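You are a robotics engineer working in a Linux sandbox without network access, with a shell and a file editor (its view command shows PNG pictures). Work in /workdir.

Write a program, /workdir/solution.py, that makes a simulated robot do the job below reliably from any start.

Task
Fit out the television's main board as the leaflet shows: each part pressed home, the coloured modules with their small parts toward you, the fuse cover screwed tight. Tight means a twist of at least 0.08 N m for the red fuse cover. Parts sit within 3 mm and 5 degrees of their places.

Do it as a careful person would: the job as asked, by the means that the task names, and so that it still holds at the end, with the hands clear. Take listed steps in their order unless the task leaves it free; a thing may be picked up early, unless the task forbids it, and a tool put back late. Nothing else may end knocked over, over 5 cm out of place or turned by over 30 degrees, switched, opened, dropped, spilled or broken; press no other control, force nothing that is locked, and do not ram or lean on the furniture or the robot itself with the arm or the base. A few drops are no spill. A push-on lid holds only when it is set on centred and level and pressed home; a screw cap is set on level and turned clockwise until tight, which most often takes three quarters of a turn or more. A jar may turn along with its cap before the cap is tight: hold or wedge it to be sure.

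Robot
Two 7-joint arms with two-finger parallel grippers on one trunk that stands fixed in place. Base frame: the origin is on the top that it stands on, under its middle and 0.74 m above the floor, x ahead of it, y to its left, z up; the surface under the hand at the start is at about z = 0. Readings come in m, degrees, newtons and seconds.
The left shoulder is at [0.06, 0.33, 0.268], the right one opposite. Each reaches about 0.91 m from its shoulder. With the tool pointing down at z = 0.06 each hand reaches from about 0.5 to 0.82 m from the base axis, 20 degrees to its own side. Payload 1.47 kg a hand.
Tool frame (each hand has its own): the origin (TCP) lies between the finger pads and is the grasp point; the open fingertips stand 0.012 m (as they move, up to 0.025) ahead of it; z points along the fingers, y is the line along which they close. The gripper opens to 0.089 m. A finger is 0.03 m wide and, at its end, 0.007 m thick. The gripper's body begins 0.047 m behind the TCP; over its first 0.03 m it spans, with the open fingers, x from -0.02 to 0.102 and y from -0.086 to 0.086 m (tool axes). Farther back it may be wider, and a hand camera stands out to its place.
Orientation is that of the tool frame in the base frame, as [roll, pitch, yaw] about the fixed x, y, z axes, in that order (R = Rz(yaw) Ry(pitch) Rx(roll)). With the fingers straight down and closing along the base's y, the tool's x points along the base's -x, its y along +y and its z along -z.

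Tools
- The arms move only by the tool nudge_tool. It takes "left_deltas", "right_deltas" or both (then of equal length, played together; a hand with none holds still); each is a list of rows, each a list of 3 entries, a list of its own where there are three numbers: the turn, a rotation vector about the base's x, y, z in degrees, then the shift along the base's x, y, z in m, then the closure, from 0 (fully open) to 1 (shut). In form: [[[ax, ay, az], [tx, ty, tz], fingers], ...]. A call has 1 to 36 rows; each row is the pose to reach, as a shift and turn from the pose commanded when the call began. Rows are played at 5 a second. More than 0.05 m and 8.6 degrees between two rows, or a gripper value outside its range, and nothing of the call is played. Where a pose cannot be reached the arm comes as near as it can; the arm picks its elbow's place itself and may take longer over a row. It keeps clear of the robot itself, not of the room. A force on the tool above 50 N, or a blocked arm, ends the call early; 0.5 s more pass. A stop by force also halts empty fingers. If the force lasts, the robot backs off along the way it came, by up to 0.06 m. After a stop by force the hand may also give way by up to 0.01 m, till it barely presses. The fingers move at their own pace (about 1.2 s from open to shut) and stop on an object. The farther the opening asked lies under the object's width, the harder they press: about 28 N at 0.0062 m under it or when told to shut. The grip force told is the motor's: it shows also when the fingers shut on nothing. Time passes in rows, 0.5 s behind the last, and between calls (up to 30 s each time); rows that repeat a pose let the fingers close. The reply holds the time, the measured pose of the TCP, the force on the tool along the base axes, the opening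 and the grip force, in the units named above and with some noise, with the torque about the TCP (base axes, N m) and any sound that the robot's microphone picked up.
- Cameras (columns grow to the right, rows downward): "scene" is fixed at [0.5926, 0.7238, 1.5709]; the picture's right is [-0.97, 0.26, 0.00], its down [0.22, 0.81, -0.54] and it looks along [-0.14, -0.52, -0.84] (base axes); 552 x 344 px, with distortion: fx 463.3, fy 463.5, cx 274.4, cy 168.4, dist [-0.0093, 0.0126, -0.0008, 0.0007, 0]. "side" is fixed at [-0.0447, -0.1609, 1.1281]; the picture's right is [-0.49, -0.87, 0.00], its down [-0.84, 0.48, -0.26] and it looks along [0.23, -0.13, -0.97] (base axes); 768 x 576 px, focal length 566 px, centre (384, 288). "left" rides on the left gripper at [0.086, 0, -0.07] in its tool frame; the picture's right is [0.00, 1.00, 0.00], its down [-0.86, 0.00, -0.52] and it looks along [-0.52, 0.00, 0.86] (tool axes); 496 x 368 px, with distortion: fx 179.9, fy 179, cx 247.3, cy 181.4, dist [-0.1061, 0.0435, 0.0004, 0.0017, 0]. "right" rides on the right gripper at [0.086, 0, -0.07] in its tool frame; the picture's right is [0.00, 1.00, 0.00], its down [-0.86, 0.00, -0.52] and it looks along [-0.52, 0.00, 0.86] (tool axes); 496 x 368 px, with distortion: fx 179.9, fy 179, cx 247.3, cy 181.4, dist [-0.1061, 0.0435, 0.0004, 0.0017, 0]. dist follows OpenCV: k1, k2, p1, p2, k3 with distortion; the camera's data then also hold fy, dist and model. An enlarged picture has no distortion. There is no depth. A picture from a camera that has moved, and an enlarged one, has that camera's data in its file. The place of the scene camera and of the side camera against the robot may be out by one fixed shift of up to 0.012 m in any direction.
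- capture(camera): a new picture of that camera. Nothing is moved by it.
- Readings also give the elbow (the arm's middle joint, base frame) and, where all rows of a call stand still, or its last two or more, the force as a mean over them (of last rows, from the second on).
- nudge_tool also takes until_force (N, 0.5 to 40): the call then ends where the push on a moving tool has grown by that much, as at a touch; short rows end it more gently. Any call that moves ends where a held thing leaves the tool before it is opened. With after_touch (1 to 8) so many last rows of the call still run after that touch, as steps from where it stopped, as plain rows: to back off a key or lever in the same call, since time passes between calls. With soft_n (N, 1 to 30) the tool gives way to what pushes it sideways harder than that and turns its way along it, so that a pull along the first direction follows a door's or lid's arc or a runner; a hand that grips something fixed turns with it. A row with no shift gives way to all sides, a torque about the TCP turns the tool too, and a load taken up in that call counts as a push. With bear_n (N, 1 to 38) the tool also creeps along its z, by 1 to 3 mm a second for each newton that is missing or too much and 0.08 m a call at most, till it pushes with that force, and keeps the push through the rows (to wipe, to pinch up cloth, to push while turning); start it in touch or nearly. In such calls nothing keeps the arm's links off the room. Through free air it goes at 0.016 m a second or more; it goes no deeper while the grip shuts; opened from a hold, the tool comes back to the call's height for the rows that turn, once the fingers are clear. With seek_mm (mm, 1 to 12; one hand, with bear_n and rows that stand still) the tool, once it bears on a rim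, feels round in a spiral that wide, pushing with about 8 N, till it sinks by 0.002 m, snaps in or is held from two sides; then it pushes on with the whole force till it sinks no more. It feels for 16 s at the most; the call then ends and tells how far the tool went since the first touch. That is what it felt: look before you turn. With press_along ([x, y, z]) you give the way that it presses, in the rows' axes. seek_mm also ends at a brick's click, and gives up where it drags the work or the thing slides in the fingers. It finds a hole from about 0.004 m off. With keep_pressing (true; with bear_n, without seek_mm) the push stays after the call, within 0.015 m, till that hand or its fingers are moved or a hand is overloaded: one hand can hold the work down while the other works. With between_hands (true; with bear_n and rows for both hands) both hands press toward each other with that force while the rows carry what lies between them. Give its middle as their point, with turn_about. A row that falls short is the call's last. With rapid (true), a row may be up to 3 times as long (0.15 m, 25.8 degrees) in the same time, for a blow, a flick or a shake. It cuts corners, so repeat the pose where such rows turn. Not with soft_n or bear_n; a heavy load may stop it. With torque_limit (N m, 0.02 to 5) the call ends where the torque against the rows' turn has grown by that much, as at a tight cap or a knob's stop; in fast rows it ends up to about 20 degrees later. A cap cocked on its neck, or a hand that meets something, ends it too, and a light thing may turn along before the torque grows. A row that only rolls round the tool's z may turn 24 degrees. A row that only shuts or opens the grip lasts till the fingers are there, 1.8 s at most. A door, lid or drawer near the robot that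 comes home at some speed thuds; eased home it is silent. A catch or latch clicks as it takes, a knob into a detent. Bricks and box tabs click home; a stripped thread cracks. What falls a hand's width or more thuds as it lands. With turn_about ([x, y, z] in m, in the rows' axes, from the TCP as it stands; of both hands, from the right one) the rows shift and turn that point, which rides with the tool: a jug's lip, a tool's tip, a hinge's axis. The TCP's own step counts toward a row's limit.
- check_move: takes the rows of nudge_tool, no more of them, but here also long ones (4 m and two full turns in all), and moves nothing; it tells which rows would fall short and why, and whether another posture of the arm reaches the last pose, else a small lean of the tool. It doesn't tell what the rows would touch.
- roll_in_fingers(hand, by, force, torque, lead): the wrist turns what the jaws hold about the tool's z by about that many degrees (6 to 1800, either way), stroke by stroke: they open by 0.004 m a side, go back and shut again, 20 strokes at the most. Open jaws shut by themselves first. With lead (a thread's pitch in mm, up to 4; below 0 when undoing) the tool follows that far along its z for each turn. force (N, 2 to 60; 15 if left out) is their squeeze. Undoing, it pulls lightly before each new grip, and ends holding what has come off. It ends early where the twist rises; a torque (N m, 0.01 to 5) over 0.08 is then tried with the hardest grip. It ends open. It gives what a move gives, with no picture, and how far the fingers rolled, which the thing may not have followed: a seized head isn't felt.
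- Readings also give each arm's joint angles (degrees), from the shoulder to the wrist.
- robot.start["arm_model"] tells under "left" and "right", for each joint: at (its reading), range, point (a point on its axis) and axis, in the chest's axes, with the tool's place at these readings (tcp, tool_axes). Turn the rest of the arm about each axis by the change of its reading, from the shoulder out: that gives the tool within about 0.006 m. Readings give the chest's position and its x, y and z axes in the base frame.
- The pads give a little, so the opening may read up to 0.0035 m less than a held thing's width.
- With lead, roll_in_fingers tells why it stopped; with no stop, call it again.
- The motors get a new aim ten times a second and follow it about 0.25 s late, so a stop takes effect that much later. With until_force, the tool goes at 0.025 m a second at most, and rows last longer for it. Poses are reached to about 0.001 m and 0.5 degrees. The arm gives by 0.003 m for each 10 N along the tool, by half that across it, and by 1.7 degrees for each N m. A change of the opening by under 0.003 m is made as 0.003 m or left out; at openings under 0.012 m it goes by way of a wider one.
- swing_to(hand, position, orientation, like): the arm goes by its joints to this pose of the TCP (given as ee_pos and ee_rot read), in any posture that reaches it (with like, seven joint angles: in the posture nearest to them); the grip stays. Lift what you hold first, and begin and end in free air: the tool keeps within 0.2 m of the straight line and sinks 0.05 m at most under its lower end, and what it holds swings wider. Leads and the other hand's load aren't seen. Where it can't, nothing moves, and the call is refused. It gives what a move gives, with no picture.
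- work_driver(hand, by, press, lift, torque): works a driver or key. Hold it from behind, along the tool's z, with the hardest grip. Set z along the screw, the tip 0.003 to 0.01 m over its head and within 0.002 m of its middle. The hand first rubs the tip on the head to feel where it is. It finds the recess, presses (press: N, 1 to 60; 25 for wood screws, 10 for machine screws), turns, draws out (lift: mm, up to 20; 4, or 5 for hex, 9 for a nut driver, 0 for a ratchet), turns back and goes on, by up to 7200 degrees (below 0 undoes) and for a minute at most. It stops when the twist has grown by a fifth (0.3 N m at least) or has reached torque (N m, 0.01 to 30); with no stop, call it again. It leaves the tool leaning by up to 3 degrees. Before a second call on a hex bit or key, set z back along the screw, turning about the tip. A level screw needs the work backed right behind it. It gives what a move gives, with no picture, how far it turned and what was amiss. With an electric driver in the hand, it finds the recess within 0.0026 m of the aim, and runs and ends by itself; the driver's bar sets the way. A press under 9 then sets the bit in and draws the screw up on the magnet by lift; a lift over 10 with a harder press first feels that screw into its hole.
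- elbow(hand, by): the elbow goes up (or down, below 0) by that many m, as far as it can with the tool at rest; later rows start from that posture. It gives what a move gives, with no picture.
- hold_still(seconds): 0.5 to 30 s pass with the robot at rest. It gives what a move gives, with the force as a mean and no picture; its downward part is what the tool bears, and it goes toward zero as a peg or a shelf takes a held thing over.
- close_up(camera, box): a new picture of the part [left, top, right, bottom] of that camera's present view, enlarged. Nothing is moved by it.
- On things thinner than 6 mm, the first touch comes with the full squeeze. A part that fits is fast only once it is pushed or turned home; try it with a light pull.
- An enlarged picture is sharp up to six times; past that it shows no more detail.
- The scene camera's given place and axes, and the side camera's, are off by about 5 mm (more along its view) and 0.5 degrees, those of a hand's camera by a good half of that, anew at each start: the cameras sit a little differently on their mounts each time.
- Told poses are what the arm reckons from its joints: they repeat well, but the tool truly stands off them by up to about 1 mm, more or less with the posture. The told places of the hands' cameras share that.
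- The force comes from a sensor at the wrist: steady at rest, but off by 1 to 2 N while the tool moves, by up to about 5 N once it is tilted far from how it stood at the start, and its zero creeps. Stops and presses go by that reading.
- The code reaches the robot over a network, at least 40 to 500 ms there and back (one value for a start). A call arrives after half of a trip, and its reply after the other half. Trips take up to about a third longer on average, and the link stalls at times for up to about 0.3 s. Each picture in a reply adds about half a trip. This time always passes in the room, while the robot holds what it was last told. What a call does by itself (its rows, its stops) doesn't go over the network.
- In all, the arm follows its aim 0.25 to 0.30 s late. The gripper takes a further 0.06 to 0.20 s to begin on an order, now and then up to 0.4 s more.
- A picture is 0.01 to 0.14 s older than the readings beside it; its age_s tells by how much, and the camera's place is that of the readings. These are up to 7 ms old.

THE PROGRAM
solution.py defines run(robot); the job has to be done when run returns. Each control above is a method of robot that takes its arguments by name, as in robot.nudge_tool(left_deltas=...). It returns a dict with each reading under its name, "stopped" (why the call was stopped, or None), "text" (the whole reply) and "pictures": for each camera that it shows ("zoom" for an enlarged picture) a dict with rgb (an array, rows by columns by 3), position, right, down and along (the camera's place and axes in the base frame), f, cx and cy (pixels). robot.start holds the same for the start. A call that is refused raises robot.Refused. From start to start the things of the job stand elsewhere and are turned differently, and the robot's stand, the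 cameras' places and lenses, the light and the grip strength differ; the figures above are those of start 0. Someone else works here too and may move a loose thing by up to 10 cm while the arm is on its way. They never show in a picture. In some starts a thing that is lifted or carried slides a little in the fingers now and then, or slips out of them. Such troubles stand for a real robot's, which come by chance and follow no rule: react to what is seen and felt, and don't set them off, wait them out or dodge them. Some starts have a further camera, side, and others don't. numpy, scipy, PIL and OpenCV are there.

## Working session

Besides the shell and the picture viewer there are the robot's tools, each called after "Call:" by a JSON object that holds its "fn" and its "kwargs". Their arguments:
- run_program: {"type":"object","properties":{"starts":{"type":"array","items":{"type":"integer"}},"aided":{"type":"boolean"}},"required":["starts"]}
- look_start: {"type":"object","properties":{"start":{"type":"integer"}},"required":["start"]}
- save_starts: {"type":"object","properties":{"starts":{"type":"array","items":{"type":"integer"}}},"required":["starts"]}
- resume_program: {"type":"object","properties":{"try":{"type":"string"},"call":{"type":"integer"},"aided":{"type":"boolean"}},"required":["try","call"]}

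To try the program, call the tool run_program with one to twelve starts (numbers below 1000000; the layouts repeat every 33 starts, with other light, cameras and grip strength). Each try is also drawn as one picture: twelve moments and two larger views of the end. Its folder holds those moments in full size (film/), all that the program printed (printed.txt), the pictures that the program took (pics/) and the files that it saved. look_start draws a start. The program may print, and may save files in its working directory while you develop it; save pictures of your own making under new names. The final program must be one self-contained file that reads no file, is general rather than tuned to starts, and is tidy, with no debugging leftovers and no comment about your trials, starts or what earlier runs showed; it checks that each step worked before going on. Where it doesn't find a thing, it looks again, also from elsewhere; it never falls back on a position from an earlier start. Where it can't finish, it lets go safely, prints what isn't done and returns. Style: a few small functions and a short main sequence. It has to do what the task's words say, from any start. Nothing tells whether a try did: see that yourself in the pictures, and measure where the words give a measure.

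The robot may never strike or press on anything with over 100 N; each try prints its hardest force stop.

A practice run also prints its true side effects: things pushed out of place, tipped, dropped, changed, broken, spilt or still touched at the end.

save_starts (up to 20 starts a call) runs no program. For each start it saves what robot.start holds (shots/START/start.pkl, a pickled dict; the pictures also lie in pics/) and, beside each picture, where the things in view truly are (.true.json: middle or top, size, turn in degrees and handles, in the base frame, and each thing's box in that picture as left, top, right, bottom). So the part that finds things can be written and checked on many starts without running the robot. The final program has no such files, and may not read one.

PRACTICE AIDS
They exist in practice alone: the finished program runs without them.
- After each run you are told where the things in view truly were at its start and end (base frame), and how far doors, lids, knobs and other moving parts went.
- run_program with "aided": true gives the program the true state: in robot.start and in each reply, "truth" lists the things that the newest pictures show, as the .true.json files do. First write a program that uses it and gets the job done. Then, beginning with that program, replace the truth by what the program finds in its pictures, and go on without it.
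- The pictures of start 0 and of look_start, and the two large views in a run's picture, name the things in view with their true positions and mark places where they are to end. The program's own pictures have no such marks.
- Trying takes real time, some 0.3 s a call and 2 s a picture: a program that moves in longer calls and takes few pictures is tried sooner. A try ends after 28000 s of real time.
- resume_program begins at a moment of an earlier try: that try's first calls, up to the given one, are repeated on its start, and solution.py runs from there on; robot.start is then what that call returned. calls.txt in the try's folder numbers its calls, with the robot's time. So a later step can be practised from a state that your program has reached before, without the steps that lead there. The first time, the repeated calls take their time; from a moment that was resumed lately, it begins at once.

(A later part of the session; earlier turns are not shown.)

```bash
cd /workdir && cat src/30_vision.py src/35_search.py
```

```text
# ---------------------------------------------------------------- pictures

def sample(image, pixels):
    return cv2.remap(image, pixels.astype(np.float32), None, cv2.INTER_LINEAR, borderMode=cv2.BORDER_REPLICATE)


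class View:
    """An enlarged (so undistorted) picture, the pose of its camera and the robot's limbs that may be in it."""

    def __init__(self, picture, mount, wood, limbs):
        axes = Rotation.from_matrix(np.column_stack([picture[k] for k in ("right", "down", "along")]))
        self.told = pose(picture["position"], axes.as_matrix())
        self.pose, self.wood, self.limbs = self.told @ mount, wood, limbs
        self.f, self.centre = picture["f"], np.array([picture["cx"], picture["cy"]])
        self.rgb = picture["rgb"].astype(np.float32)
        self.size = np.array(self.rgb.shape[1::-1])
        self.columns, self.rows = self.size // 2        # of the grid on which colours are judged
        self.grid = np.stack(np.meshgrid(np.arange(self.columns), np.arange(self.rows)), -1) * 2 + 0.5

    @property
    def eye(self):
        return self.pose[:3, 3]

    @cached_property
    def slopes(self):
        level = cv2.GaussianBlur(np.log(self.rgb + 25), (0, 0), 0.8)
        return [cv2.Scharr(level, -1, *order, scale=1 / 32) for order in ((1, 0), (0, 1))]

    @cached_property
    def tones(self):
        """Brightness, red against green and green against blue on the grid, as logarithms."""
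        return np.log(sample(self.rgb, self.grid).reshape(-1, 3) + 10) @ [[1 / 3, 1, 0], [1 / 3, -1, 1], [1 / 3, 0, -1]]

    @cached_property
    def likeness(self):
        """How well each colour suits each point of the grid: 0 for the best one, down to -4."""
        tones = (self.tones - self.wood).T.astype(np.float32, order="C")

        def chance(shade):
            off = sum(((tone - mean) / width) ** 2 for tone, mean, width in zip(tones, shade, shade[3:]))
            return (1 + off / 7) ** -5 / math.prod(shade[3:])

        chances = np.array([sum(map(chance, shades)) / len(shades) for shades in PALETTE.values()])
        return np.vstack([np.log(chances / chances.max(0) + 0.02), np.full_like(tones[0], -0.7)])

    def project(self, points):
        local = apply(inverse(self.pose), points)
        return local[..., :2] / np.maximum(local[..., 2:], 1e-6) * self.f + self.centre

    def rays(self):
        flat = (self.grid.reshape(-1, 2) - self.centre) / self.f
        return np.c_[flat, np.ones(len(flat))] @ self.pose[:3, :3].T

    def shows(self, points, border):
        pixels = self.project(points)
        return ((pixels > border) & (pixels < self.size - 1 - border)).all(-1)


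class Sight:
    """A view, the depth that the known bodies have in it and how well they explain its colours."""

    def __init__(self, view, bodies):
        self.view, self.rays = view, view.rays()
        self.depth, self.colour = np.full(len(self.rays), 10.0), np.full(len(self.rays), UNKNOWN)
        self.add(view.limbs + bodies)

    def add(self, bodies):
        depth, colour = cast(bodies, self.view.eye, self.rays)
        self.colour, self.depth = np.where(depth < self.depth, colour, self.colour), np.minimum(depth, self.depth)
        self.__dict__.pop("explained", None)

    @cached_property
    def explained(self):
        colours = self.colour.astype(np.uint8).reshape(self.view.rows, -1)
        borders = cv2.morphologyEx(colours, cv2.MORPH_GRADIENT, np.ones((3, 3), np.uint8)).ravel() > 0
        like = np.take_along_axis(self.view.likeness, self.colour[None], 0)[0]
        return np.where(borders | (self.colour == PAPER), np.maximum(like, -0.7), like)

    def spots(self, points):
        """The grid's index for points in the camera's axes (x, y, z first), and whether they are in plain view."""
        view, depth = self.view, np.maximum(points[2], 1e-3)
        column, row = (((points[k] / depth * view.f + view.centre[k] + 0.5) / 2).astype(np.int32) for k in (0, 1))
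        inside = (column > 1) & (column < view.columns - 2) & (row > 1) & (row < view.rows - 2)
        index = (row * view.columns + column) * inside
        return index, inside & (depth < self.depth[index] + 3 * MM)

    def sees(self, points):
        return self.spots(apply(inverse(self.view.pose), points).T)[1]

    def judge(self, skin, poses):
        """For each pose: how much better than the known bodies the skin explains the view, and its area in view."""
        local = (inverse(self.view.pose) @ poses)[:, :3].astype(np.float32)
        points = np.c_[skin.points, np.ones(len(skin.points))].T.astype(np.float32)
        index, seen = self.spots(local.transpose(1, 0, 2) @ points)
        to_eye = -unit(np.einsum("nij,ni->nj", local[:, :, :3], local[:, :, 3]))
        mirrors = (skin.colours == METAL) & (poses[:, 2, :3] @ skin.normals.T < 0.5)
        area = np.maximum(to_eye @ skin.normals.T, 0) * (seen & ~mirrors) * skin.area / MM ** 2
        return np.array([(area * (self.view.likeness[skin.colours, index] - self.explained[index])).sum(1), area.sum(1)])


class Edges:
    """A model's edge points that a sight shows, and the steps in the picture within so many mm across them."""

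    def __init__(self, sight, solids, T, reach, body=()):
        view = self.view = sight.view
        eye = apply(inverse(T), view.eye)
        point, inset, along, contour = (np.concatenate(a) for a in zip(*(solid.outline(eye) for solid in solids)))
        keep = np.flatnonzero(sight.sees(apply(T, point)))
        depth, _ = cast([([*solids, *body], np.eye(4))], eye, point[keep] - eye)
        keep = keep[(1 - depth) * np.linalg.norm(point[keep] - eye, axis=1) < 0.3 * MM]
        self.points, self.weight = (point + inset)[keep], np.where(contour[keep], 1.0, 0.5)
        if len(keep):
            self.width = max(2, round(reach * MM * view.f / np.linalg.norm(self.points - eye, axis=1).mean()))
            self.search(apply(T, self.points), along[keep] @ T[:3, :3].T)

    def search(self, points, along):
        self.pixels = self.view.project(points)
        tangent = unit(self.view.project(points + along * 0.1 * MM) - self.pixels)
        self.normal = tangent[:, ::-1] * [1, -1]
        offsets = np.arange(-self.width - 1, self.width + 2)
        lines = self.pixels[:, None] + offsets[:, None] * self.normal[:, None]
        du, dv = (sum(sample(image, lines + k * tangent[:, None]) for k in (-2, 0, 2)) / 3 for image in self.view.slopes)
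        across, lengthwise = (((du * way[:, :1, None] + dv * way[:, 1:, None]) ** 2).sum(2)
                              for way in (self.normal, tangent))
        step = np.sqrt(np.maximum(across - 3 * lengthwise, 0))
        before, here, after = step[:, :-2], step[:, 1:-1], step[:, 2:]
        peak = (here > before) & (here >= after)
        self.where = offsets[1:-1] + peak * 0.5 * (before - after) / np.minimum(before - 2 * here + after, -1e-9)
        self.strength = peak * here ** 2 / (here ** 2 + 0.03 ** 2)

    def pull(self, T, narrow):
        """The normal equations that draw the pose to the nearest steps, and how much of the edges has one."""
        view, world, sigma = self.view, apply(T, self.points), max(0.7, narrow * self.width)
        now = view.project(world)
        miss = self.where - ((now - self.pixels) * self.normal).sum(1, keepdims=True)
        share = self.strength * np.exp(-0.5 * (miss / sigma) ** 2)
        support = share.sum(1)
        miss = (share * miss).sum(1) / (support + 1e-9)
        trust = self.weight * support / (support + 0.15) / (2 * sigma) ** 2
        gradient = np.c_[self.normal * view.f, -(self.normal * (now - view.centre)).sum(1)] @ view.pose[:3, :3].T
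        gradient /= (world - view.eye) @ view.pose[:3, 2:3]
        jacobian = np.c_[gradient, np.cross(world - T[:3, 3], gradient)]
        return jacobian.T @ (jacobian * trust[:, None]), jacobian.T @ (miss * trust), self.weight @ share.max(1)


def edges_in(sights, *model):
    return [edges for sight in sights if len((edges := Edges(sight, *model)).points)]


def align(solids, T, sights, leeway, reaches=(3, 1.5, 0.8)):
    """Move a model onto the edges in the sights; returns its pose and the share of its edges that was found."""
    prior, stiffness = T, np.linalg.inv(leeway @ leeway.T)
    for reach in reaches:
        groups = edges_in(sights, solids, T, reach)
        if not groups:
            return T, 0.0
        for narrow in (0.6, 0.45, 0.35, 0.3, 0.3):
            matrix, pull, found = map(sum, zip(*(edges.pull(T, narrow) for edges in groups)))
            T = displaced(T, np.linalg.solve(matrix + stiffness, pull + stiffness @ step_between(T, prior)))
    return T, found / (sum(edges.weight.sum() for edges in groups) + 3)


def solve_mount(views, seen, board):
    """The camera's mount and the board's pose that best explain where each view has seen the board."""
    marks = lattice((-0.09, 0, 0.09), (-0.16, -0.05, 0.05, 0.16), (0.034,))
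    leeway = np.r_[spread(3, 0.3).diagonal(), spread([50, 50, 0.5], [0.05, 0.05, 5]).diagonal()]

    def bearings(camera, T):
        return unit(apply(inverse(camera) @ T, marks))

    def misses(x):
        mount, T = displaced(np.eye(4), x[:6]), displaced(board, x[6:])
        errors = [bearings(view.told @ mount, T) - bearings(view.pose, where) for view, where in zip(views, seen)]
        return np.r_[np.ravel(errors) / 0.003, x / leeway]

    x = least_squares(misses, np.zeros(12), x_scale=leeway).x
    return displaced(np.eye(4), x[:6]), displaced(board, x[6:])
# ---------------------------------------------------------------- finding things

RNG = np.random.default_rng(0)
UPRIGHT, LYING, UPSIDE_DOWN = [np.eye(4)], [turn(Y, 90), turn(Y, -90), turn(X, 90)], [turn(X, 180)]
ANY_REST = UPRIGHT + LYING + UPSIDE_DOWN
QUARTER_TURNS = [pose(axes=axes) for axes in Rotation.create_group("O").as_matrix().round()]
BENCH_SKIN, BOARD_SKIN, LEAFLET_SKIN = Skin(FRAME + TRAYS, 1500), Skin(BOARD, 9000), Skin(LEAFLET, 600)


def judge(skin, poses, sights):
    return sum(sight.judge(skin, poses) for sight in sights)


def climb(skin, poses, sights, leeway, keeps=(32, 20, 14, 10, 8, 8, 6, 6)):
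    """Shake the best of the poses, ever more gently, toward the colours in the sights; the best come first."""
    gains = np.concatenate([judge(skin, poses[k:k + 400], sights)[0] for k in range(0, len(poses), 400)])
    for stage, keep in enumerate(keeps):
        trials = np.repeat(poses[np.argsort(-gains)[:keep]], 14, axis=0)
        steps = RNG.normal(size=(len(trials), 6)) @ leeway.T * 0.78 ** stage
        steps[::14] = 0
        turns = Rotation.from_rotvec(steps[:, 3:]).as_matrix()
        arms = trials[:, :3, :3] @ skin.points.mean(0)
        trials[:, :3, 3] += steps[:, :3] + arms - np.einsum("nij,nj->ni", turns, arms)
        trials[:, :3, :3] = turns @ trials[:, :3, :3]
        gains = judge(skin, trials, sights)[0].reshape(-1, 14)
        poses, gains = trials[gains.argmax(1) + np.arange(0, len(trials), 14)], gains.max(1)
    return poses[np.argsort(-gains)]


def resting(kind, feet, rests, step=15):
    """The poses in which a part rests over points of the floor, at every so many degrees of heading."""
    ways = [pose(((kind.middle - kind.corners) @ rest[2, :3]).max() * Z) @ turn(Z, yaw) @ rest @ pose(-kind.middle)
            for rest in rests for yaw in range(0, 360, step)]
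    return np.concatenate([pose(foot) @ np.array(ways) for foot in feet])


def floor_under(bodies, points):
    """The points dropped onto the bodies, and the colour that each lands on."""
    eye = np.array([0.3, -0.1, 100.0])
    rays = points * [1, 1, 0] - eye
    depth, colour = cast(bodies, eye, rays)
    return eye + rays * np.minimum(depth, 2)[:, None], colour


def hot_spots(kind, floor, sights, count):
    """The points of the floor over which the sights show most of the part's colours."""
    size, heights = 2 * np.prod(kind.half) ** (1 / 3), np.array([kind.half[0], *kind.half[2] * np.array([1, 1.8])])
    heat, probes = np.zeros(3 * len(floor)), (floor + heights[:, None, None] * Z).reshape(-1, 3)
    colours = [colour for colour in PALETTE if np.mean(kind.skin.colours == colour) > 0.2]
    for sight in sights:
        view = sight.view
        width = max(2, round(0.35 * size * view.f / np.median(sight.depth)))
        gain = cv2.blur((view.likeness[colours].max(0) - sight.explained).reshape(view.rows, -1), (width, width))
        index, seen = sight.spots(apply(inverse(view.pose), probes).T)
        heat += seen * np.maximum(gain.ravel()[index], -0.3)
    found, heat = [], heat.reshape(3, -1).max(0)
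    while len(found) < count and heat.max() > 0.3:
        found.append(floor[heat.argmax()])
        heat[np.linalg.norm(floor - found[-1], axis=1) < 30 * MM] = 0
    return found


def pick_out(wanted, floor, sights, rests, mistakes):
    """Find the wanted kinds (a list with repeats) over the floor's points, the plainest first: (kind, pose) pairs."""
    candidates, found = [], []
    for kind in dict.fromkeys(wanted):
        for foot in hot_spots(kind, floor, sights, wanted.count(kind) + 1 + len(mistakes)):
            near = [sight for sight in sights if sight.view.shows(foot, -40)]
            poses = climb(kind.skin, resting(kind, [foot], rests), near, spread([6, 6, 1], [0, 0, 12]))[:1]
            middle = apply(poses[0], kind.middle)
            if not any(part.kind is kind and np.linalg.norm(part.middle - middle) < 20 * MM for part in mistakes):
                candidates.append((kind, poses, near))
    while candidates:
        verdicts = [judge(kind.skin, poses, near)[:, 0] for kind, poses, near in candidates]
        best = int(np.argmax([gain - 0.5 * area for gain, area in verdicts]))
        (kind, poses, near), (gain, area) = candidates.pop(best), verdicts[best]
        if gain > 0.7 * area + 40 and wanted.count(kind) > [each for each, _ in found].count(kind):
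            T, support = align(kind.solids, poses[0], near, spread([3, 3, 1], [3, 3, 6]), (4, 2))
            if support > 0.25:
                found.append((kind, T))
                for sight in near:
                    sight.add([(kind.solids, T)])
    return found


def twins(kind, T):
    """The distinct poses in which the part would fill about the same space."""
    found = []
    for twist in sorted(QUARTER_TURNS, key=lambda twist: -twist.trace()):
        same = any(np.allclose(other[:3, 2], twist[:3, 2]) if kind.round else
                   np.isclose(other @ kind.spins, twist).all((1, 2)).any() for other in found)
        if not same and np.abs(np.abs(twist[:3, :3]) @ kind.half - kind.half).max() < 2.5 * MM:
            found.append(twist)
    return [T @ pose(kind.middle) @ twist @ pose(-kind.middle) for twist in found]


def merit(kind, T, support, sights):
    """How well a pose fits: by the share of its edges that was found, by its colours and by its marks."""
    gain, area = judge(kind.skin, T[None], sights)[:, 0]
    marks = edges_in(sights, kind.marks, T, 1.0, kind.solids) if kind.marks else []
    shown = sum(edges.pull(T, 0.6)[2] - 0.3 * edges.weight.sum() for edges in marks)
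    return (4 * support + gain / (0.5 * area + len(sights) * 2 * np.prod(kind.half / MM) ** (2 / 3))
            + 2 * shown / (sum(edges.weight.sum() for edges in marks) + 8))


def colours_agree(kind, T, sights):
    gain, area = judge(kind.skin, T[None], sights)[:, 0]
    return gain >= 0.3 * area - 100


def unspun(kind, T, like):
    """The pose, with a round part turned about its axis so that its y lies as in the other pose."""
    x = unit(np.cross(like[:3, 1], T[:3, 2]))
    return pose(T[:3, 3], np.column_stack([x, np.cross(T[:3, 2], x), T[:3, 2]])) if kind.round else T


def pinpoint(kind, guesses, sights, tumbled=False):
    """The pose of a part in close sights, from guesses at it, and the share of its edges that was found."""
    if tumbled:
        middle = apply(guesses[0], kind.middle)
        guesses = np.array([pose(middle, axes) @ pose(-kind.middle) for axes in Rotation.random(600, RNG).as_matrix()])
    leeway = spread(6, 15) if tumbled else spread([6, 6, 3], [4, 4, 12])
    poses = climb(kind.skin, guesses, sights, leeway, keeps=(60, 40, 24, 16, 12, 10, 8, 8, 6))

    def best_of(starts):
        fits = [align(kind.solids, T, sights, spread(4, 8)) for T in starts]
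        return max(fits, key=lambda fit: merit(kind, *fit, sights))

    T, support = best_of(twins(kind, best_of([*poses[:4], guesses[0]])[0]))
    if kind is FUSE and T[2, 2] < 0:
        T = T @ pose(2 * kind.middle) @ turn(X, 180)
    level = np.cross(T[:3, 2], Z if abs(T[2, 2]) < 0.95 else X)
    return unspun(kind, T, pose(axes=np.column_stack([X, level, Z]))), support


def find_board(sights):
    """The board with its trays, anywhere before the robot."""
    headings = np.array([turn(Z, yaw) for yaw in range(-24, 25, 8)])
    poses = np.concatenate([pose(at) @ headings for at in lattice(np.arange(0.15, 0.6, 0.025), np.arange(-0.6, 0.5, 0.025))])
    T = climb(BENCH_SKIN, poses, sights, spread([10, 10, 0], [0, 0, 3]), keeps=(8, 6, 4, 3, 2, 2, 2, 2, 1))[0]
    return align(BOARD + TRAYS, T, sights, spread([8, 8, 0], [0, 0, 2]), (8, 4))


def find_leaflet(board, sights):
    """The leaflet behind the board, in its own leaning frame."""
    places = lattice(np.arange(0.1, 0.35, 0.03), np.arange(-0.3, 0.31, 0.03))
    T = climb(LEAFLET_SKIN, np.array([board @ pose(at) @ LEAFLET_LEAN for at in places]), sights,
              spread([10, 10, 0], [0, 0, 3]), keeps=(8, 6, 4, 3, 2, 2))[0]
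    return max((align(LEAFLET, pose(back * board[:3, 0]) @ T, sights, spread([20, 20, 0], [0, 0, 5]), (20, 10, 5, 3))
                for back in np.arange(-0.12, 0.121, 0.02)), key=lambda fit: fit[1])
```

```bash
cd /workdir && cat src/40_motion.py src/50_cell.py src/55_survey.py
```

```text
# ---------------------------------------------------------------- moving an arm

class Setback(Exception):
    """A step didn't go as planned."""


class NoWay(Setback):
    """No clear way was found for an arm."""


class Arm:
    def __init__(self, robot, side):
        self.robot, self.side = robot, side
        self.mount = np.eye(4)      # the camera's true pose from its told one
        self.wood = np.zeros(3)     # the tone of the bench in that camera
        self.closure, self.snapped = 0.0, False
        self.part = self.grasp = None
        self.read(robot.start)

    def read(self, reply):
        def reading(name):
            return np.array(reply[f"{self.side}_{name}"], float)

        self.tcp = pose(reading("ee_pos"), Rotation.from_euler("xyz", reading("ee_rot"), degrees=True).as_matrix())
        self.joints = reading("joint angles") * SENSE[self.side]
        self.force, self.opening = reading("contact_force"), float(reading("opening"))
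        self.stopped = reply.get("stopped")
        self.snapped |= any(line.startswith("heard") and "snap" in line for line in reply.get("text", "").split("\n"))
        return reply

    def call(self, control, **arguments):
        self.stopped = None
        try:
            reply = self.read(getattr(self.robot, control)(**arguments))
        except self.robot.Refused as refusal:
            raise Setback(f"{control} was refused: {refusal}") from None
        if self.part and self.opening < 0.4 * self.grasp.width:
            lost, self.part = self.part, None
            raise Setback(f"the {lost.kind.name} slipped out of the fingers")
        return reply

    def hand(self):
        """The balls of the gripper and of what it holds."""
        if not self.part:
            return hand_balls(self.opening)
        return hand_balls(self.opening, apply(inverse(self.grasp.tool), self.part.kind.skin.points[::5]))

    def play(self, steps, **options):
        rows = [[np.degrees(step[3:]).tolist(), step[:3].tolist(), self.closure] for step in steps]
        self.call("nudge_tool", **{f"{self.side}_deltas": rows}, **options)

    def shift(self, by):
        """Move by so much and come to rest, so that the force reads true."""
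        self.play([np.r_[by, 0, 0, 0]] * 3)

    def slide(self, goal, pace=25 * MM, **options):
        """Go straight to the goal, so far a row."""
        step = step_between(self.tcp, goal)
        count = int(np.clip(np.ceil(max(np.linalg.norm(step[:3]) / pace, np.degrees(np.linalg.norm(step[3:])) / 6)), 1, 35))
        self.play([step * min(1, row / count) for row in range(1, count + 2)], **options)

    def feel_way(self, goal, force=8):
        """Go to the goal through what should be free air."""
        self.slide(goal, until_force=force)
        if self.stopped or np.linalg.norm(self.tcp[:3, 3] - goal[:3, 3]) > 4 * MM:
            raise Setback(f"the {self.side} hand met something: {self.stopped}")

    def set_opening(self, opening):
        self.closure = float(np.clip(1 - opening / WIDEST, 0, 1))
        self.play([np.zeros(6)])

    def swing(self, joints):
        """One straight move of the joints; it fails if the tool doesn't arrive."""
        goal = tool_pose(self.side, joints)
        self.call("swing_to", hand=self.side, position=goal[:3, 3].tolist(), like=(joints * SENSE[self.side]).tolist(),
                  orientation=Rotation.from_matrix(goal[:3, :3]).as_euler("xyz", degrees=True).tolist())
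        if self.stopped or np.linalg.norm(self.tcp[:3, 3] - goal[:3, 3]) > 10 * MM:
            raise Setback(f"the {self.side} arm didn't arrive: {self.stopped}")

    def hops(self, goal, least):
        """Split a straight move of the joints till the tool keeps close to a straight line in each piece."""
        for count in range(least, 8):
            line = np.linspace(self.joints, goal, 8 * count + 1)
            path = (links(self.side, line)[:, 7] @ TOOL)[:, :3, 3]
            chords = np.concatenate([np.linspace(a, b, 9)[:-1] for a, b in zip(path[::8], path[8::8])])
            if np.linalg.norm(path[:-1] - chords, axis=1).max() < 0.1 and (chords - path[:-1])[:, 2].max() < 0.035:
                break
        return line[8::8]

    def picture(self, points=None):
        """An enlarged picture that takes in the points, or the whole view."""
        lens = self.robot.start["pictures"][self.side]
        size = np.array(lens["rgb"].shape[1::-1])
        low, high = np.zeros(2), size
        if points is not None:
            local = apply(inverse(self.tcp @ CAMERA @ self.mount), points)
            flat = np.clip(local[:, :2] / np.maximum(local[:, 2:], 0.01), -1.4, 1.4)
            bulge = np.polyval([*lens["dist"][1::-1], 1], (flat ** 2).sum(1, keepdims=True))
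            pixels = flat * bulge * lens["f"] + [lens["cx"], lens["cy"]]
            low = np.clip(pixels.min(0), 0, size - 20)
            high = np.clip(pixels.max(0), low + 20, size)
        return self.robot.close_up(camera=self.side, box=np.round([*low, *high]).astype(int).tolist())["pictures"]["zoom"]
# ---------------------------------------------------------------- the work cell

CRUISE = 95 * MM        # between jobs the hands and their loads keep above this
OPEN_HAND = hand_balls(WIDEST)
ATTITUDES = np.array([turn(Z, yaw) @ DOWN @ turn(Y, lean) for lean in (0, 18, -18, 36, -36) for yaw in range(0, 360, 30)])
VIEW_CHANGES = sorted(itertools.product((0, 25, -25, 50, -50, 90, -90, 180), (1, 0.6, 0.2), (0, 0.06, 0.14)),
                      key=lambda change: abs(change[0]) / 60 + 2 * (1 - change[1]) + 6 * change[2])


@dataclass(eq=False)
class Part:
    kind: Kind
    pose: np.ndarray
    home: bool = False

    @property
    def middle(self):
        return apply(self.pose, self.kind.middle)

    def overlaps(self, other):
        return (np.abs(apply(inverse(other.pose), self.middle) - other.kind.middle) < other.kind.half + 2 * MM).all()


def backed_off(T, height):
    """The tool raised by that much on the line along which its open fingers pass a part."""
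    way, raised = Z - T[..., 2:3, 1] * T[..., :3, 1], T.copy()
    raised[..., :3, 3] += way * height / way[..., 2:]
    return raised


def aloft(T, hand):
    """The tool raised until all of the hand is at cruising height."""
    return backed_off(T, max(0, CRUISE + SAFE + 3 * MM - (apply(T, hand[:, :3])[:, 2] - hand[:, 3]).min()))


class Cell:
    """The two arms and what is known of the things round them."""

    def __init__(self, robot):
        self.arms = [Arm(robot, side) for side in SHOULDER]
        self.board = self.leaflet = None
        self.parts, self.mistakes = [], []
        self.busy = self.arms[0]        # the arm that was last at work

    def other(self, arm):
        return self.arms[arm is self.arms[0]]

    def loose(self, kind=None):
        return [part for part in self.parts if not part.home and kind in (None, part.kind)]

    def fixtures(self):
        if self.leaflet is None:
            return [(STAND, np.eye(4)), ([block(WOOD, 4000, 4000, (-40, 0))], np.eye(4))]
        return [(STAND, np.eye(4)), (TABLE + SURROUNDS + TRAYS + NESTS + BOARD, self.board), (LEAFLET, self.leaflet)]

    def bodies(self, but=None):
        return self.fixtures() + [(part.kind.solids, part.pose) for part in self.parts if part is not but]

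    def hulls(self, but=None):
        return [([part.kind.hull], part.pose) for part in self.parts if part is not but]

    def obstacles(self, arm, bodies, other_at=PARKED):
        hand = OPEN_HAND[OPEN_HAND[:, 3] > 0]
        radii = np.r_[LINK_BALLS[:, 3], hand[:, 3]] + ARMS_APART
        balls = np.c_[arm_balls(self.other(arm).side, other_at[None], hand)[0], radii]
        return Obstacles(self.fixtures() + bodies, np.vstack([MAST, balls]))

    def airspace(self, arm, other_at=PARKED):
        return self.obstacles(arm, [([block(UNKNOWN, 4000, 4000, (0, CRUISE / MM))], np.eye(4))], other_at)

    def rise(self, arm, **options):
        goal = aloft(arm.tcp, arm.hand())
        if goal[2, 3] > arm.tcp[2, 3] + 6 * MM:
            arm.slide(goal, **options)
            if arm.stopped:
                raise Setback(f"the {arm.side} hand is caught: {arm.stopped}")

    def park(self, arm):
        if stride(arm.joints, PARKED) > 0.03:
            self.travel(arm, PARKED)

    def travel(self, arm, goal):
        """Swing the arm to the goal posture along a clear way, with the other arm out of it."""
        self.rise(arm)
        if goal is not PARKED:
            self.park(self.other(arm))
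            self.busy = arm
        if stride(arm.joints, goal) < 5 * MM:
            return
        airspace, trouble = self.airspace(arm, self.other(arm).joints), "no clear way"
        for attempt in range(6):
            way, held = find_way(arm.side, arm.joints, goal, arm.hand(), airspace, RNG, attempt > 1), arm.part
            try:
                for corner in way or []:
                    for hop in arm.hops(corner, least=1 + attempt % 3):
                        arm.swing(hop)
                if way:
                    return
            except Setback as setback:
                if arm.stopped or arm.part is not held:
                    raise
                trouble = setback
        raise NoWay(f"the {arm.side} arm can't get there: {trouble}")

    def view(self, arm, points=None):
        robot = [body for each in self.arms for body in limbs(each.side, each.joints, each.tcp, each.opening)]
        return View(arm.picture(points), arm.mount, arm.wood, robot)

    def viewpoints(self, arm, target, eye):
        """The (cost, posture) options from which the arm's camera, at eye, has the target in clear view."""
        airspace = self.airspace(arm)
        poses = ATTITUDES[angle((ATTITUDES @ CAMERA)[:, :3, :3] @ unit(Z - 0.3 * Y), unit(target - eye)) < 17]
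        poses[:, :3, 3] = eye - poses[:, :3, :3] @ CAMERA[:3, 3]
        for T in poses[airspace.hand_gaps(poses, OPEN_HAND) > SAFE]:
            option = reachable(arm.side, [T], OPEN_HAND, airspace, arm.joints)
            if option and option[0] - 0.5 * stride(arm.joints, option[1]) < 0.7:
                yield option[0] + angle(T[:3, 2], -Z) / 200, option[1]

    def face(self, target, heading, slant, distance, arms=None, but=None):
        """Bring a camera to look down at the target from about that compass heading and slant; returns its arm."""
        arms = arms or sorted(self.arms, key=lambda arm: np.linalg.norm(SHOULDER[arm.side] - target)
                              - min(0.15, stride(arm.joints, PARKED)))
        bodies = self.bodies(but)
        for swerve, share, farther in VIEW_CHANGES:
            eye = target + (distance + farther) * (turn(Z, heading + swerve) @ turn(Y, slant * share))[:3, 2]
            if eye[0] > -0.02 and cast(bodies, eye, (target - eye)[None])[0][0] > 0.97:
                for arm in arms:
                    if options := list(itertools.islice(self.viewpoints(arm, target, eye), 5)):
                        with suppress(NoWay):
                            self.travel(arm, min(options, key=lambda option: option[0])[1])
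                            arm.set_opening(WIDEST)
                            return arm
        return None
# ---------------------------------------------------------------- looking round

WELL_SEEN, FAIRLY_SEEN, BARELY_SEEN = 0.5, 0.38, 0.28       # shares of a model's edges that are found in pictures


def locate_bench(cell):
    """Find the board and the leaflet from high above; while the board doesn't show, look from other sides too."""
    sights = []
    for swivel in (0, 25, -25):
        for arm in cell.arms:
            cell.travel(arm, PARKED + swivel * np.eye(7)[0])
            view = cell.view(arm)
            rays = view.rays()
            x, y, _ = (view.eye - rays * view.eye[2] / np.minimum(rays[:, 2:], -1e-6)).T
            view.wood = arm.wood = np.median(view.tones[(x > 0.1) & (x < 0.55) & (np.abs(y) < 0.55)], axis=0)
            sights.append(Sight(view, cell.fixtures()))
        board, support = find_board(sights)
        if support > 0.25:
            break
    else:
        raise Setback("the board isn't to be seen")
    for sight in sights:
        sight.add([(SURROUNDS + TRAYS + BOARD, board)])
    cell.board, cell.leaflet = board, find_leaflet(board, sights)[0]


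def calibrate(cell, arm):
    """Look at the board from four sides to learn how the arm's camera sits, and just where the board is."""
    corners = apply(cell.board, lattice((-0.115, 0, 0.115), (-0.185, 0, 0.185), (0.03,)))
    views = [cell.view(arm, corners) for heading in range(0, 360, 90) if cell.face(corners[4], heading, 18, 0.25, [arm])]
    if len(views) < 3:
        raise Setback(f"the {arm.side} camera can't get round the board")
    for shift, reaches in ((4, (3, 1.5, 0.8)), (1.5, (1.5, 0.8)), (1, (1, 0.8))):
        seen = []
        for view in views:
            view.pose = view.told @ arm.mount
            sights, T = [Sight(view, [(TABLE, cell.board)])], cell.board
            if shift > 2:
                T = climb(BOARD_SKIN, T[None], sights, spread([3, 3, 2], 0.3), keeps=(1, 2, 2, 2, 2, 1))[0]
            seen.append(align(BOARD, T, sights, spread(shift, 0.5), reaches)[0])
        arm.mount, cell.board = solve_mount(views, seen, cell.board)


def floor_points(cell, colours):
    """Points all over the bench where its bare surface has one of the colours."""
    bodies = [(STAND, np.eye(4)), (TABLE + SURROUNDS + TRAYS + FRAME, cell.board), (LEAFLET, cell.leaflet)]
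    points, colour = floor_under(bodies, apply(cell.board, lattice(np.arange(-410, 430, 6), np.arange(-570, 620, 6)) * MM))
    return points[np.isin(colour, colours)]


def missing(cell):
    kinds = [kind for kind, _ in STEPS]
    for part in cell.parts:
        kinds.remove(part.kind)
    return kinds


def collect(cell, kinds, floor, sights, rests=ANY_REST):
    """Note the missing parts of these kinds that the sights show over the floor's points."""
    while found := pick_out([kind for kind in missing(cell) if kind in kinds], floor, sights, rests, cell.mistakes):
        cell.parts += [Part(kind, T) for kind, T in found]


def look_closer(cell, target, heading, slant, radius):
    arm = cell.face(target + 25 * MM * Z, heading, slant, 0.26)
    return [Sight(cell.view(arm, around(target, radius)), cell.bodies())] if arm else []


def survey(cell, needed, hint):
    """Find the loose parts afresh; while the needed kind is missing, search on, at first near the hint."""
    cell.parts = [part for part in cell.parts if part.home]
    for kinds, nests in RACKS:
        feet = apply(cell.board, np.array(nests) * MM)
        if set(kinds) & set(missing(cell)):
            sights = look_closer(cell, feet.mean(0), 160, 25, np.ptp(feet, axis=0).max() / 2 + 50 * MM)
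            collect(cell, kinds, feet, sights, UPRIGHT)
    for arm in cell.arms:
        cell.park(arm)
    tiles = [(arm, apply(cell.board, lattice((-0.2, 0, 0.2), (-0.22, 0, 0.22)) + (x, y, 0)))
             for arm, ys in zip(cell.arms, ((0.33, 0), (0, -0.37))) for y in ys for x in (-0.16, 0.19)]
    sights = [Sight(cell.view(arm, tile), cell.bodies()) for arm, tile in tiles]
    floor = floor_points(cell, [WOOD, SLATE])
    collect(cell, missing(cell), floor, sights)
    floor = floor_points(cell, [WOOD, SLATE, CIRCUIT, BLUE])
    doubt = 1.0 - 0.8 * np.any([sight.sees(floor + 12 * MM * Z) for sight in sights], axis=0)
    doubt *= 1 + 12 * np.exp(-(np.linalg.norm((floor - hint)[:, :2], axis=1) / 0.15) ** 2)
    for looks in range(30):
        if not missing(cell) or (looks >= 4 and needed not in missing(cell)):
            break
        offsets = np.linalg.norm(floor[::37, None, :2] - floor[:, :2], axis=2)
        best = ((offsets < 70 * MM) @ doubt).argmax()
        sights = look_closer(cell, floor[::37][best], RNG.uniform(0, 360), 15, 0.13)
        doubt[offsets[best] < 80 * MM] *= 0.3
        for sight in sights:
            doubt[sight.sees(floor + 12 * MM * Z) & (offsets[best] < 0.13)] *= 0.2
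        collect(cell, missing(cell), floor[(offsets[best] < 0.15) & ((floor[:, 2] < 0.01) | (needed in missing(cell)))], sights)


def telling_headings(part):
    """The two sides from which a part shows which way round it is."""
    axis = part.pose[:3, 0 if abs(part.pose[2, 2]) > 0.7 else 2]
    heading = np.degrees(np.arctan2(axis[1], axis[0]))
    return heading + 12, heading + 168


def inspect(cell, part):
    """Look at a part closely from two sides, and settle its pose."""
    kind, first, sights, headings = part.kind, part.pose, [], []
    for _ in range(2):
        fresh = [heading for heading in telling_headings(part)
                 if all(abs((heading - used + 180) % 360 - 180) > 50 for used in headings)]
        for heading in fresh:
            if arm := cell.face(part.middle, heading, 34, 0.21, but=part):
                sights.append(Sight(cell.view(arm, around(part.middle, kind.radius + 22 * MM)), cell.bodies(but=part)))
        if fresh and sights:
            headings += fresh
            feet = floor_under([(TABLE + TRAYS + FRAME, cell.board)], part.middle[None])[0]
            guesses = np.concatenate([part.pose[None], resting(kind, feet, ANY_REST)])
            part.pose, support = pinpoint(kind, guesses, sights)
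            if support < WELL_SEEN:
                part.pose, support = max((part.pose, support), pinpoint(kind, guesses, sights, tumbled=True),
                                         key=lambda fit: merit(kind, *fit, sights))
            sunk = apply(part.pose, kind.corners)[:, 2].min() < -4 * MM
            if support < FAIRLY_SEEN or sunk or not colours_agree(kind, part.pose, sights):
                break
    else:
        if sights:
            cell.parts = [other for other in cell.parts if other is part or other.home or not other.overlaps(part)]
            return
    cell.mistakes.append(Part(kind, first))
    raise Setback(f"there is no {kind.name} where one seemed to be")
```

```bash
cd /workdir && cat src/60_plan.py src/70_handle.py
```

```text
# ---------------------------------------------------------------- planning how to move a part

PAD = 30 * MM
STEEPEST = 76           # degrees that the tool may lean as it takes or leaves a part on the bench
ASIDE = 3               # in place of a number of stopovers: the part is only to be got out into the open
STOPOVER_RESTS = UPRIGHT + LYING[:2]
COLUMN = np.array([0, 6, 12, 20, 30, 42, 56, 75]) * MM
BARE_BENCH = Obstacles([([block(WOOD, 4000, 4000, (-40, 0))], np.eye(4))], [])


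def lean_of(T):
    return angle(T[..., :3, 2], -Z)


def contact_patch(corners):
    """A part's width along y, and a grid over what flat fingers touch on both of those sides."""
    sides = [corners[sign * corners[:, 1] > (sign * corners[:, 1]).max() - 0.6 * MM] for sign in (1, -1)]
    low, high = np.max([side.min(0) for side in sides], 0), np.min([side.max(0) for side in sides], 0)
    xs, zs = (np.linspace(low[k], high[k], 2 + int((high[k] - low[k]) / (2 * MM))) for k in (0, 2))
    return round(np.ptp(corners[:, 1]), 4), lattice(xs, [(low[1] + high[1]) / 2], zs)


def grips(kind):
    """Firm ways to take a part: the tool's pose in its frame, the width held, a cost and a number for the direction."""
    frames = [*(kind.spins[:6] if kind.round else (np.eye(4), turn(Z, 90))), turn(X, 90)]
    for direction, (frame, lean, flip) in enumerate(itertools.product(frames, range(0, 360, 15), (0, 180))):
        width, patch = contact_patch(kind.corners @ frame[:3, :3])
        axes = (frame @ turn(Y, lean) @ turn(Z, flip))[:3, :3]
        points = apply(frame, patch) @ axes
        for aside, depth, _ in lattice((0, 6, -6), (9, 12, 15, 19, 24)) * MM:
            x, tip = points[:, 0].mean() + aside, points[:, 2].min() + depth
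            held = points[(np.abs(points[:, 0] - x) < PAD / 2) & (points[:, 2] < tip)]
            firm = np.sqrt(held.var(0).sum()) if len(held) else 0
            if firm > 2 * MM and depth < np.ptp(points[:, 2]) + 9 * MM:
                cost = 3 * MM / firm + 12 * np.linalg.norm(held.mean(0) - kind.middle @ axes) + 20 * abs(aside)
                yield pose(axes @ [x, points[0, 1], tip - tip_ahead(width)], axes), width, cost, direction


def pinches(kind, T):
    """Makeshift ways to take a part where it lies, from any heading, given as for grips."""
    for direction, (yaw, lean, _) in enumerate(lattice(range(0, 360, 10), range(-60, 61, 15))):
        axes = T[:3, :3].T @ (turn(Z, yaw) @ DOWN @ turn(Y, lean))[:3, :3]
        width, middle = np.ceil(np.ptp(kind.corners @ axes[:, 1]) / (2 * MM)) * 2 * MM, kind.middle @ axes
        for aside, beyond, _ in lattice((0, 6, -6, 12, -12), (8, 3, -2)) * MM:
            cost = 10 * (width - 2 * kind.half.min()) + 30 * abs(aside) + 40 * (8 * MM - beyond)
            if width < WIDEST - 14 * MM:
                yield pose(axes @ (middle + [aside, 0, beyond - tip_ahead(width)]), axes), width, cost, direction


def squeeze(obstacles, poses, widths, least=2 * MM):
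    """How tight it is to come down to each tool pose and shut there (inf if too tight), and the opening to come with."""
    costs, openings = np.full(len(poses), np.inf), np.zeros(len(poses))
    for width in np.unique(widths):
        some = np.flatnonzero((widths == width) & (lean_of(poses) < STEEPEST) & (np.abs(poses[:, 2, 1]) < 0.6))
        gaps = obstacles.hand_gaps(poses[some], hand_balls(width))
        for play, extra in ((1.5 * MM + least, 0.4), (7 * MM, 0)):
            for height in COLUMN:
                some, gaps = some[gaps > least], gaps[gaps > least]
                gaps = np.minimum(gaps, obstacles.hand_gaps(backed_off(poses[some], height), hand_balls(width + 2 * play)))
            cost = np.where(gaps > least, extra + 80 * np.maximum(0, 5 * MM - gaps), np.inf)
            better = cost < costs[some]
            costs[some[better]], openings[some[better]] = cost[better], width + 2 * play
    return costs, openings


@dataclass
class Grasp:
    tool: np.ndarray    # the tool's pose in the part's frame
    width: float


@dataclass
class Stance:
    cost: float
    joints: np.ndarray  # the posture at cruising height
    opening: float
    pose: np.ndarray    # of the part


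@dataclass
class Move:
    arm: Arm
    grasp: Grasp
    take: Stance
    put: Stance
    stopovers: int      # how often the part has still to be taken anew


@cache
def grip_table(kind):
    """The grips' columns, and how tight each is with the part in each of the rests on a bare bench."""
    tools, widths, costs, directions = map(np.array, zip(*grips(kind)))
    rests = [T @ tools for T in resting(kind, [0 * Z], STOPOVER_RESTS, 360)]
    tight = [np.where(np.abs(T[:, 2, 1]) < 0.3, squeeze(BARE_BENCH, T, widths)[0] + (lean_of(T) / 110) ** 2, np.inf)
             for T in rests]
    return tools, widths, costs, directions, np.array(tight)


def open_spots(cell, part, seat, whim):
    """A few places on the bench with room all round, near the part's way to its seat."""
    places = apply(cell.board, lattice(np.arange(-330, 380, 20), np.arange(-520, 480, 20)) * MM) * [1, 1, 0]
    things = Obstacles([(STAND, np.eye(4)), (SURROUNDS + TRAYS + FRAME, cell.board), (LEAFLET, cell.leaflet),
                        *cell.hulls(but=part)], MAST)
    room = things.gaps(places[:, None] + 5 * MM * Z, np.array([part.kind.radius + 15 * MM]))
    costs = (12 * (FAR - room) + 10 * (room < 0) + 2 * np.maximum(0, 0.15 - places[:, 0]) + 0.3 * whim * RNG.random(len(room))
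             + 0.6 * sum(np.linalg.norm(places - end, axis=1) for end in (part.middle, seat[:3, 3])))
    for _ in range(14):
        spot = places[costs.argmin()]
        costs[np.linalg.norm(places - spot, axis=1) < 70 * MM] = np.inf
        yield spot


class Planner:
    """Finds how to bring a part to its seat, by way of other rests on the bench where one grasp won't do.

    With some whim it strays from the best choices, so that a second attempt differs from the first.
    """

    def __init__(self, cell, part, seat, whim):
        kind = self.kind = part.kind
        self.arms, self.start, self.whim, self.seats = cell.arms, part.pose, whim, seat @ kind.spins
        self.obstacles = {arm: cell.obstacles(arm, cell.hulls(but=part)) for arm in cell.arms}
        self.things = Obstacles(cell.fixtures() + cell.hulls(but=part), MAST)
        tools, widths, costs, directions, tight = grip_table(kind)
        upright, seated = lean_of(tools) < kind.lean, costs + np.inf
        seated[upright] = (lean_of(tools[upright]) / 22) ** 2 + np.min(
            [squeeze(self.things, seat @ tools[upright], widths[upright])[0] for seat in self.seats[:2]], 0)
        costs = costs + whim * RNG.random(len(costs))
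        self.grips = [(tools, widths, costs + extra, directions) for extra in (seated, tight[0], tight.min(0))]
        spots = list(open_spots(cell, part, seat, whim))
        self.stops = resting(kind, spots, STOPOVER_RESTS, 30)
        self.asides = resting(kind, spots, [pose(axes=part.pose[:3, :3])], 30)
        self.onward = cache(lambda stop, stopovers: self.move(self.stops[stop], stopovers, enough=1))

    def stance(self, arm, T, grasp, tight, opening, near):
        """How the arm comes down to the part's pose T from the posture near; None if it can't."""
        hand = hand_balls(opening, apply(inverse(grasp.tool), self.kind.corners[::3]))
        top = aloft(T @ grasp.tool, hand)
        gap = self.obstacles[arm].hand_gaps([top], hand)[0]
        if gap > 4 * MM:
            reach = reachable(arm.side, [top, T @ grasp.tool], hand_balls(opening), self.obstacles[arm], near)
            return reach and Stance(tight + reach[0] + 150 * max(0, SAFE - gap), reach[1], opening, T)

    def delivery(self, arm, grasp, near, stopovers):
        """The best stance to end a carry with, or None."""
        goals = (self.seats, self.stops, self.stops, self.asides)[stopovers]
        tools = goals @ grasp.tool
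        fit = np.flatnonzero((np.abs(tools[:, 2, 1]) < 0.3) & ((goals[:, 2, 2] > 0.9) | (stopovers > 1)))
        tight, openings = squeeze(self.things, tools[fit], np.full(len(fit), grasp.width), leeway_for(stopovers))
        tight += 0.6 * fit / len(goals) * (stopovers > 0)
        stances = []
        for k in np.argsort(tight)[:min(60, np.isfinite(tight).sum())]:
            stance = self.stance(arm, goals[fit[k]], grasp, tight[k], openings[k], near)
            if stance and (stopovers != 2 or self.onward(fit[k], 1)):
                stances.append((stance, fit[k]))
            if len(stances) >= (12, 10, 2, 6)[stopovers]:
                break
        stances.sort(key=lambda option: option[0].cost)
        return next((stance for stance, stop in stances if stopovers != 1 or self.onward(stop, 0)), None)

    def move(self, start, stopovers, enough):
        """The best move from the pose start after which the part has to be taken anew so many times, or None."""
        table = self.grips[stopovers] if stopovers < ASIDE else [np.array(c) for c in zip(*pinches(self.kind, start))]
        tools, widths, costs, directions = (column[np.isfinite(table[2])] for column in table)
        poses = start @ tools
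        tight, openings = squeeze(self.things, poses, widths, leeway_for(stopovers))
        costs = costs + tight + (lean_of(poses) / 70) ** 2 + 2 * poses[:, 2, 1] ** 2
        order = np.argsort(costs + self.whim * RNG.random(len(costs)))[:np.isfinite(tight).sum()]
        order = order[np.sort(np.unique(directions[order], return_index=True)[1])]
        takes = []
        for k, arm in itertools.product(order, self.arms):
            grasp = Grasp(tools[k], widths[k])
            if len(takes) < 8 and (take := self.stance(arm, start, grasp, costs[k], openings[k], arm.joints)):
                takes.append((take, arm, grasp))
        moves = (Move(arm, grasp, take, put, stopovers) for take, arm, grasp in sorted(takes, key=lambda take: take[0].cost)
                 if (put := self.delivery(arm, grasp, take.joints, stopovers)))
        return min(itertools.islice(moves, enough), key=lambda move: move.take.cost + move.put.cost, default=None)

    def first_move(self, options=(0, 1, 2, ASIDE)):
        return next(filter(None, (self.move(self.start, option, (4, 2, 1, 2)[option]) for option in options)), None)

    def move_on(self, arm, options=(0, 1, 2, ASIDE)):
        """Where the arm should bring the part that it holds already."""
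        for stopovers in options:
            if stopovers or lean_of(arm.grasp.tool) < self.kind.lean + 8:
                if put := self.delivery(arm, arm.grasp, arm.joints, stopovers):
                    return Move(arm, arm.grasp, None, put, stopovers)
        return None


def leeway_for(stopovers):
    return (0.7 if stopovers == ASIDE else 2) * MM
# ---------------------------------------------------------------- carrying a part

GIVE = 0.3 * MM         # how far the arm gives for each newton


def raised(T, height):
    return pose(height * Z) @ T


def sight_of(cell, arm, part):
    return Sight(cell.view(arm, around(part.middle, part.kind.radius + 18 * MM)), cell.bodies(but=part))


def take(cell, part, move):
    """Go to the part, make sure that it is still there, and grip it."""
    arm, kind, grasp = move.arm, part.kind, move.grasp
    cell.travel(arm, move.take.joints)
    arm.set_opening(WIDEST)
    sights = [sight_of(cell, arm, part)]
    fingers = apply(part.pose @ grasp.tool, finger_balls(WIDEST)[:, :3])
    height = apply(part.pose, kind.corners)[:, 2].max() - fingers[:, 2].min() + 15 * MM
    arm.set_opening(move.take.opening)
    arm.feel_way(backed_off(part.pose @ grasp.tool, height))
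    sights.append(sight_of(cell, arm, part))
    T, support = align(kind.solids, part.pose, sights, spread([2, 2, 1], [1.5, 1.5, 3]), (2.5, 1.2, 0.8))
    if support < BARELY_SEEN or not colours_agree(kind, T, sights[1:]):
        raise Setback(f"the {kind.name} isn't where it was")
    part.pose = unspun(kind, T, part.pose)
    arm.feel_way(part.pose @ grasp.tool)
    tool = centred(inverse(part.pose) @ arm.tcp, grasp.tool)
    arm.set_opening(0)
    firm = -4.5 * MM < arm.opening - grasp.width < 1.5 * MM
    if not firm and not (move.stopovers == ASIDE and arm.opening > kind.half.min()):
        arm.set_opening(move.take.opening)
        raise Setback(f"the fingers didn't close well on the {kind.name}")
    arm.part, arm.grasp = part, Grasp(tool, grasp.width if firm else arm.opening)


def centred(tool, planned):
    """The grasp once the fingers have squared the part up between them."""
    step = step_between(planned, tool)
    closing = planned[:3, 1]
    return displaced(planned, np.r_[step[:3] - closing * (step[:3] @ closing), closing * (step[3:] @ closing)])


def lift(cell, arm):
    """Raise the part to cruising height, after drawing it out from under the board's edge if need be."""
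    hand, eaves = arm.hand(), Obstacles([(FRAME[:1], cell.board), (STAND, np.eye(4))], MAST)

    def room(T):
        return eaves.hand_gaps([raised(T, height) for height in COLUMN[1:]], hand).min()

    if room(arm.tcp) < 1 * MM:
        shifts = [pose(20 * MM * turn(Z, heading)[:3, 0] + 1 * MM * Z) for heading in range(0, 360, 30)]
        arm.feel_way(max((shift @ arm.tcp for shift in shifts), key=room), force=12)
    cell.rise(arm, until_force=25)


def check_hold(cell, arm):
    """See how the part sits in the fingers, since it may have slid."""
    part, kind, axes = arm.part, arm.part.kind, arm.tcp[:3, :3]
    part.pose = expected = arm.tcp @ inverse(arm.grasp.tool)
    sights, pivot = [sight_of(cell, arm, part)], arm.tcp[:3, 3] + 15 * MM * axes[:, 2] - expected[:3, 3]
    fits = [align(kind.solids, expected, sights, spread([0.6, 0.4, 0.6], [0.4, 1.5, 0.4], axes, pivot), (1.5, 0.8, 0.5))]
    slid = climb(kind.skin, expected[None], sights, spread([4, 0, 4], [0, 8, 0], axes), keeps=(1, 6, 6, 5, 4, 4, 3))
    fits += [align(kind.solids, T, sights, spread([3, 0.4, 3], [0.4, 6, 0.4], axes, pivot), (3, 1.5, 0.8, 0.5))
             for T in (expected, *slid[:2])]

    def score(fit):
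        slide = np.linalg.norm(apply(fit[0], kind.corners) - apply(expected, kind.corners), axis=1).mean()
        return fit[1] + 0.06 * (fit is fits[0]) - 0.01 * slide / MM

    part.pose = unspun(kind, max(fits, key=score)[0], expected)
    arm.grasp = Grasp(inverse(part.pose) @ arm.tcp, arm.grasp.width)


def touch_down(arm, floor, pace):
    """Go down till something is felt, to the height floor at most; returns the force as it read before."""
    rest = arm.force
    arm.slide(raised(arm.tcp, floor - arm.tcp[2, 3]), pace, until_force=2.5)
    arm.shift(0 * Z)
    return rest


def let_go(cell, arm, opening, rest):
    """Take the push off, open the fingers and lift the hand away."""
    arm.shift(Z * max(0, arm.force[2] - rest[2] - 1) * GIVE)
    part, arm.part = arm.part, None
    part.pose = arm.tcp @ inverse(arm.grasp.tool)
    arm.set_opening(opening)
    cell.rise(arm)


def set_down(cell, arm, put):
    """Carry the part to a place on the bench and leave it there."""
    cell.travel(arm, put.joints)
    check_hold(cell, arm)
    tool = put.pose @ arm.grasp.tool
    arm.feel_way(aloft(tool, arm.hand()))
    arm.feel_way(raised(tool, 5 * MM))
    let_go(cell, arm, put.opening, touch_down(arm, tool[2, 3] - 7 * MM, 1 * MM))
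```

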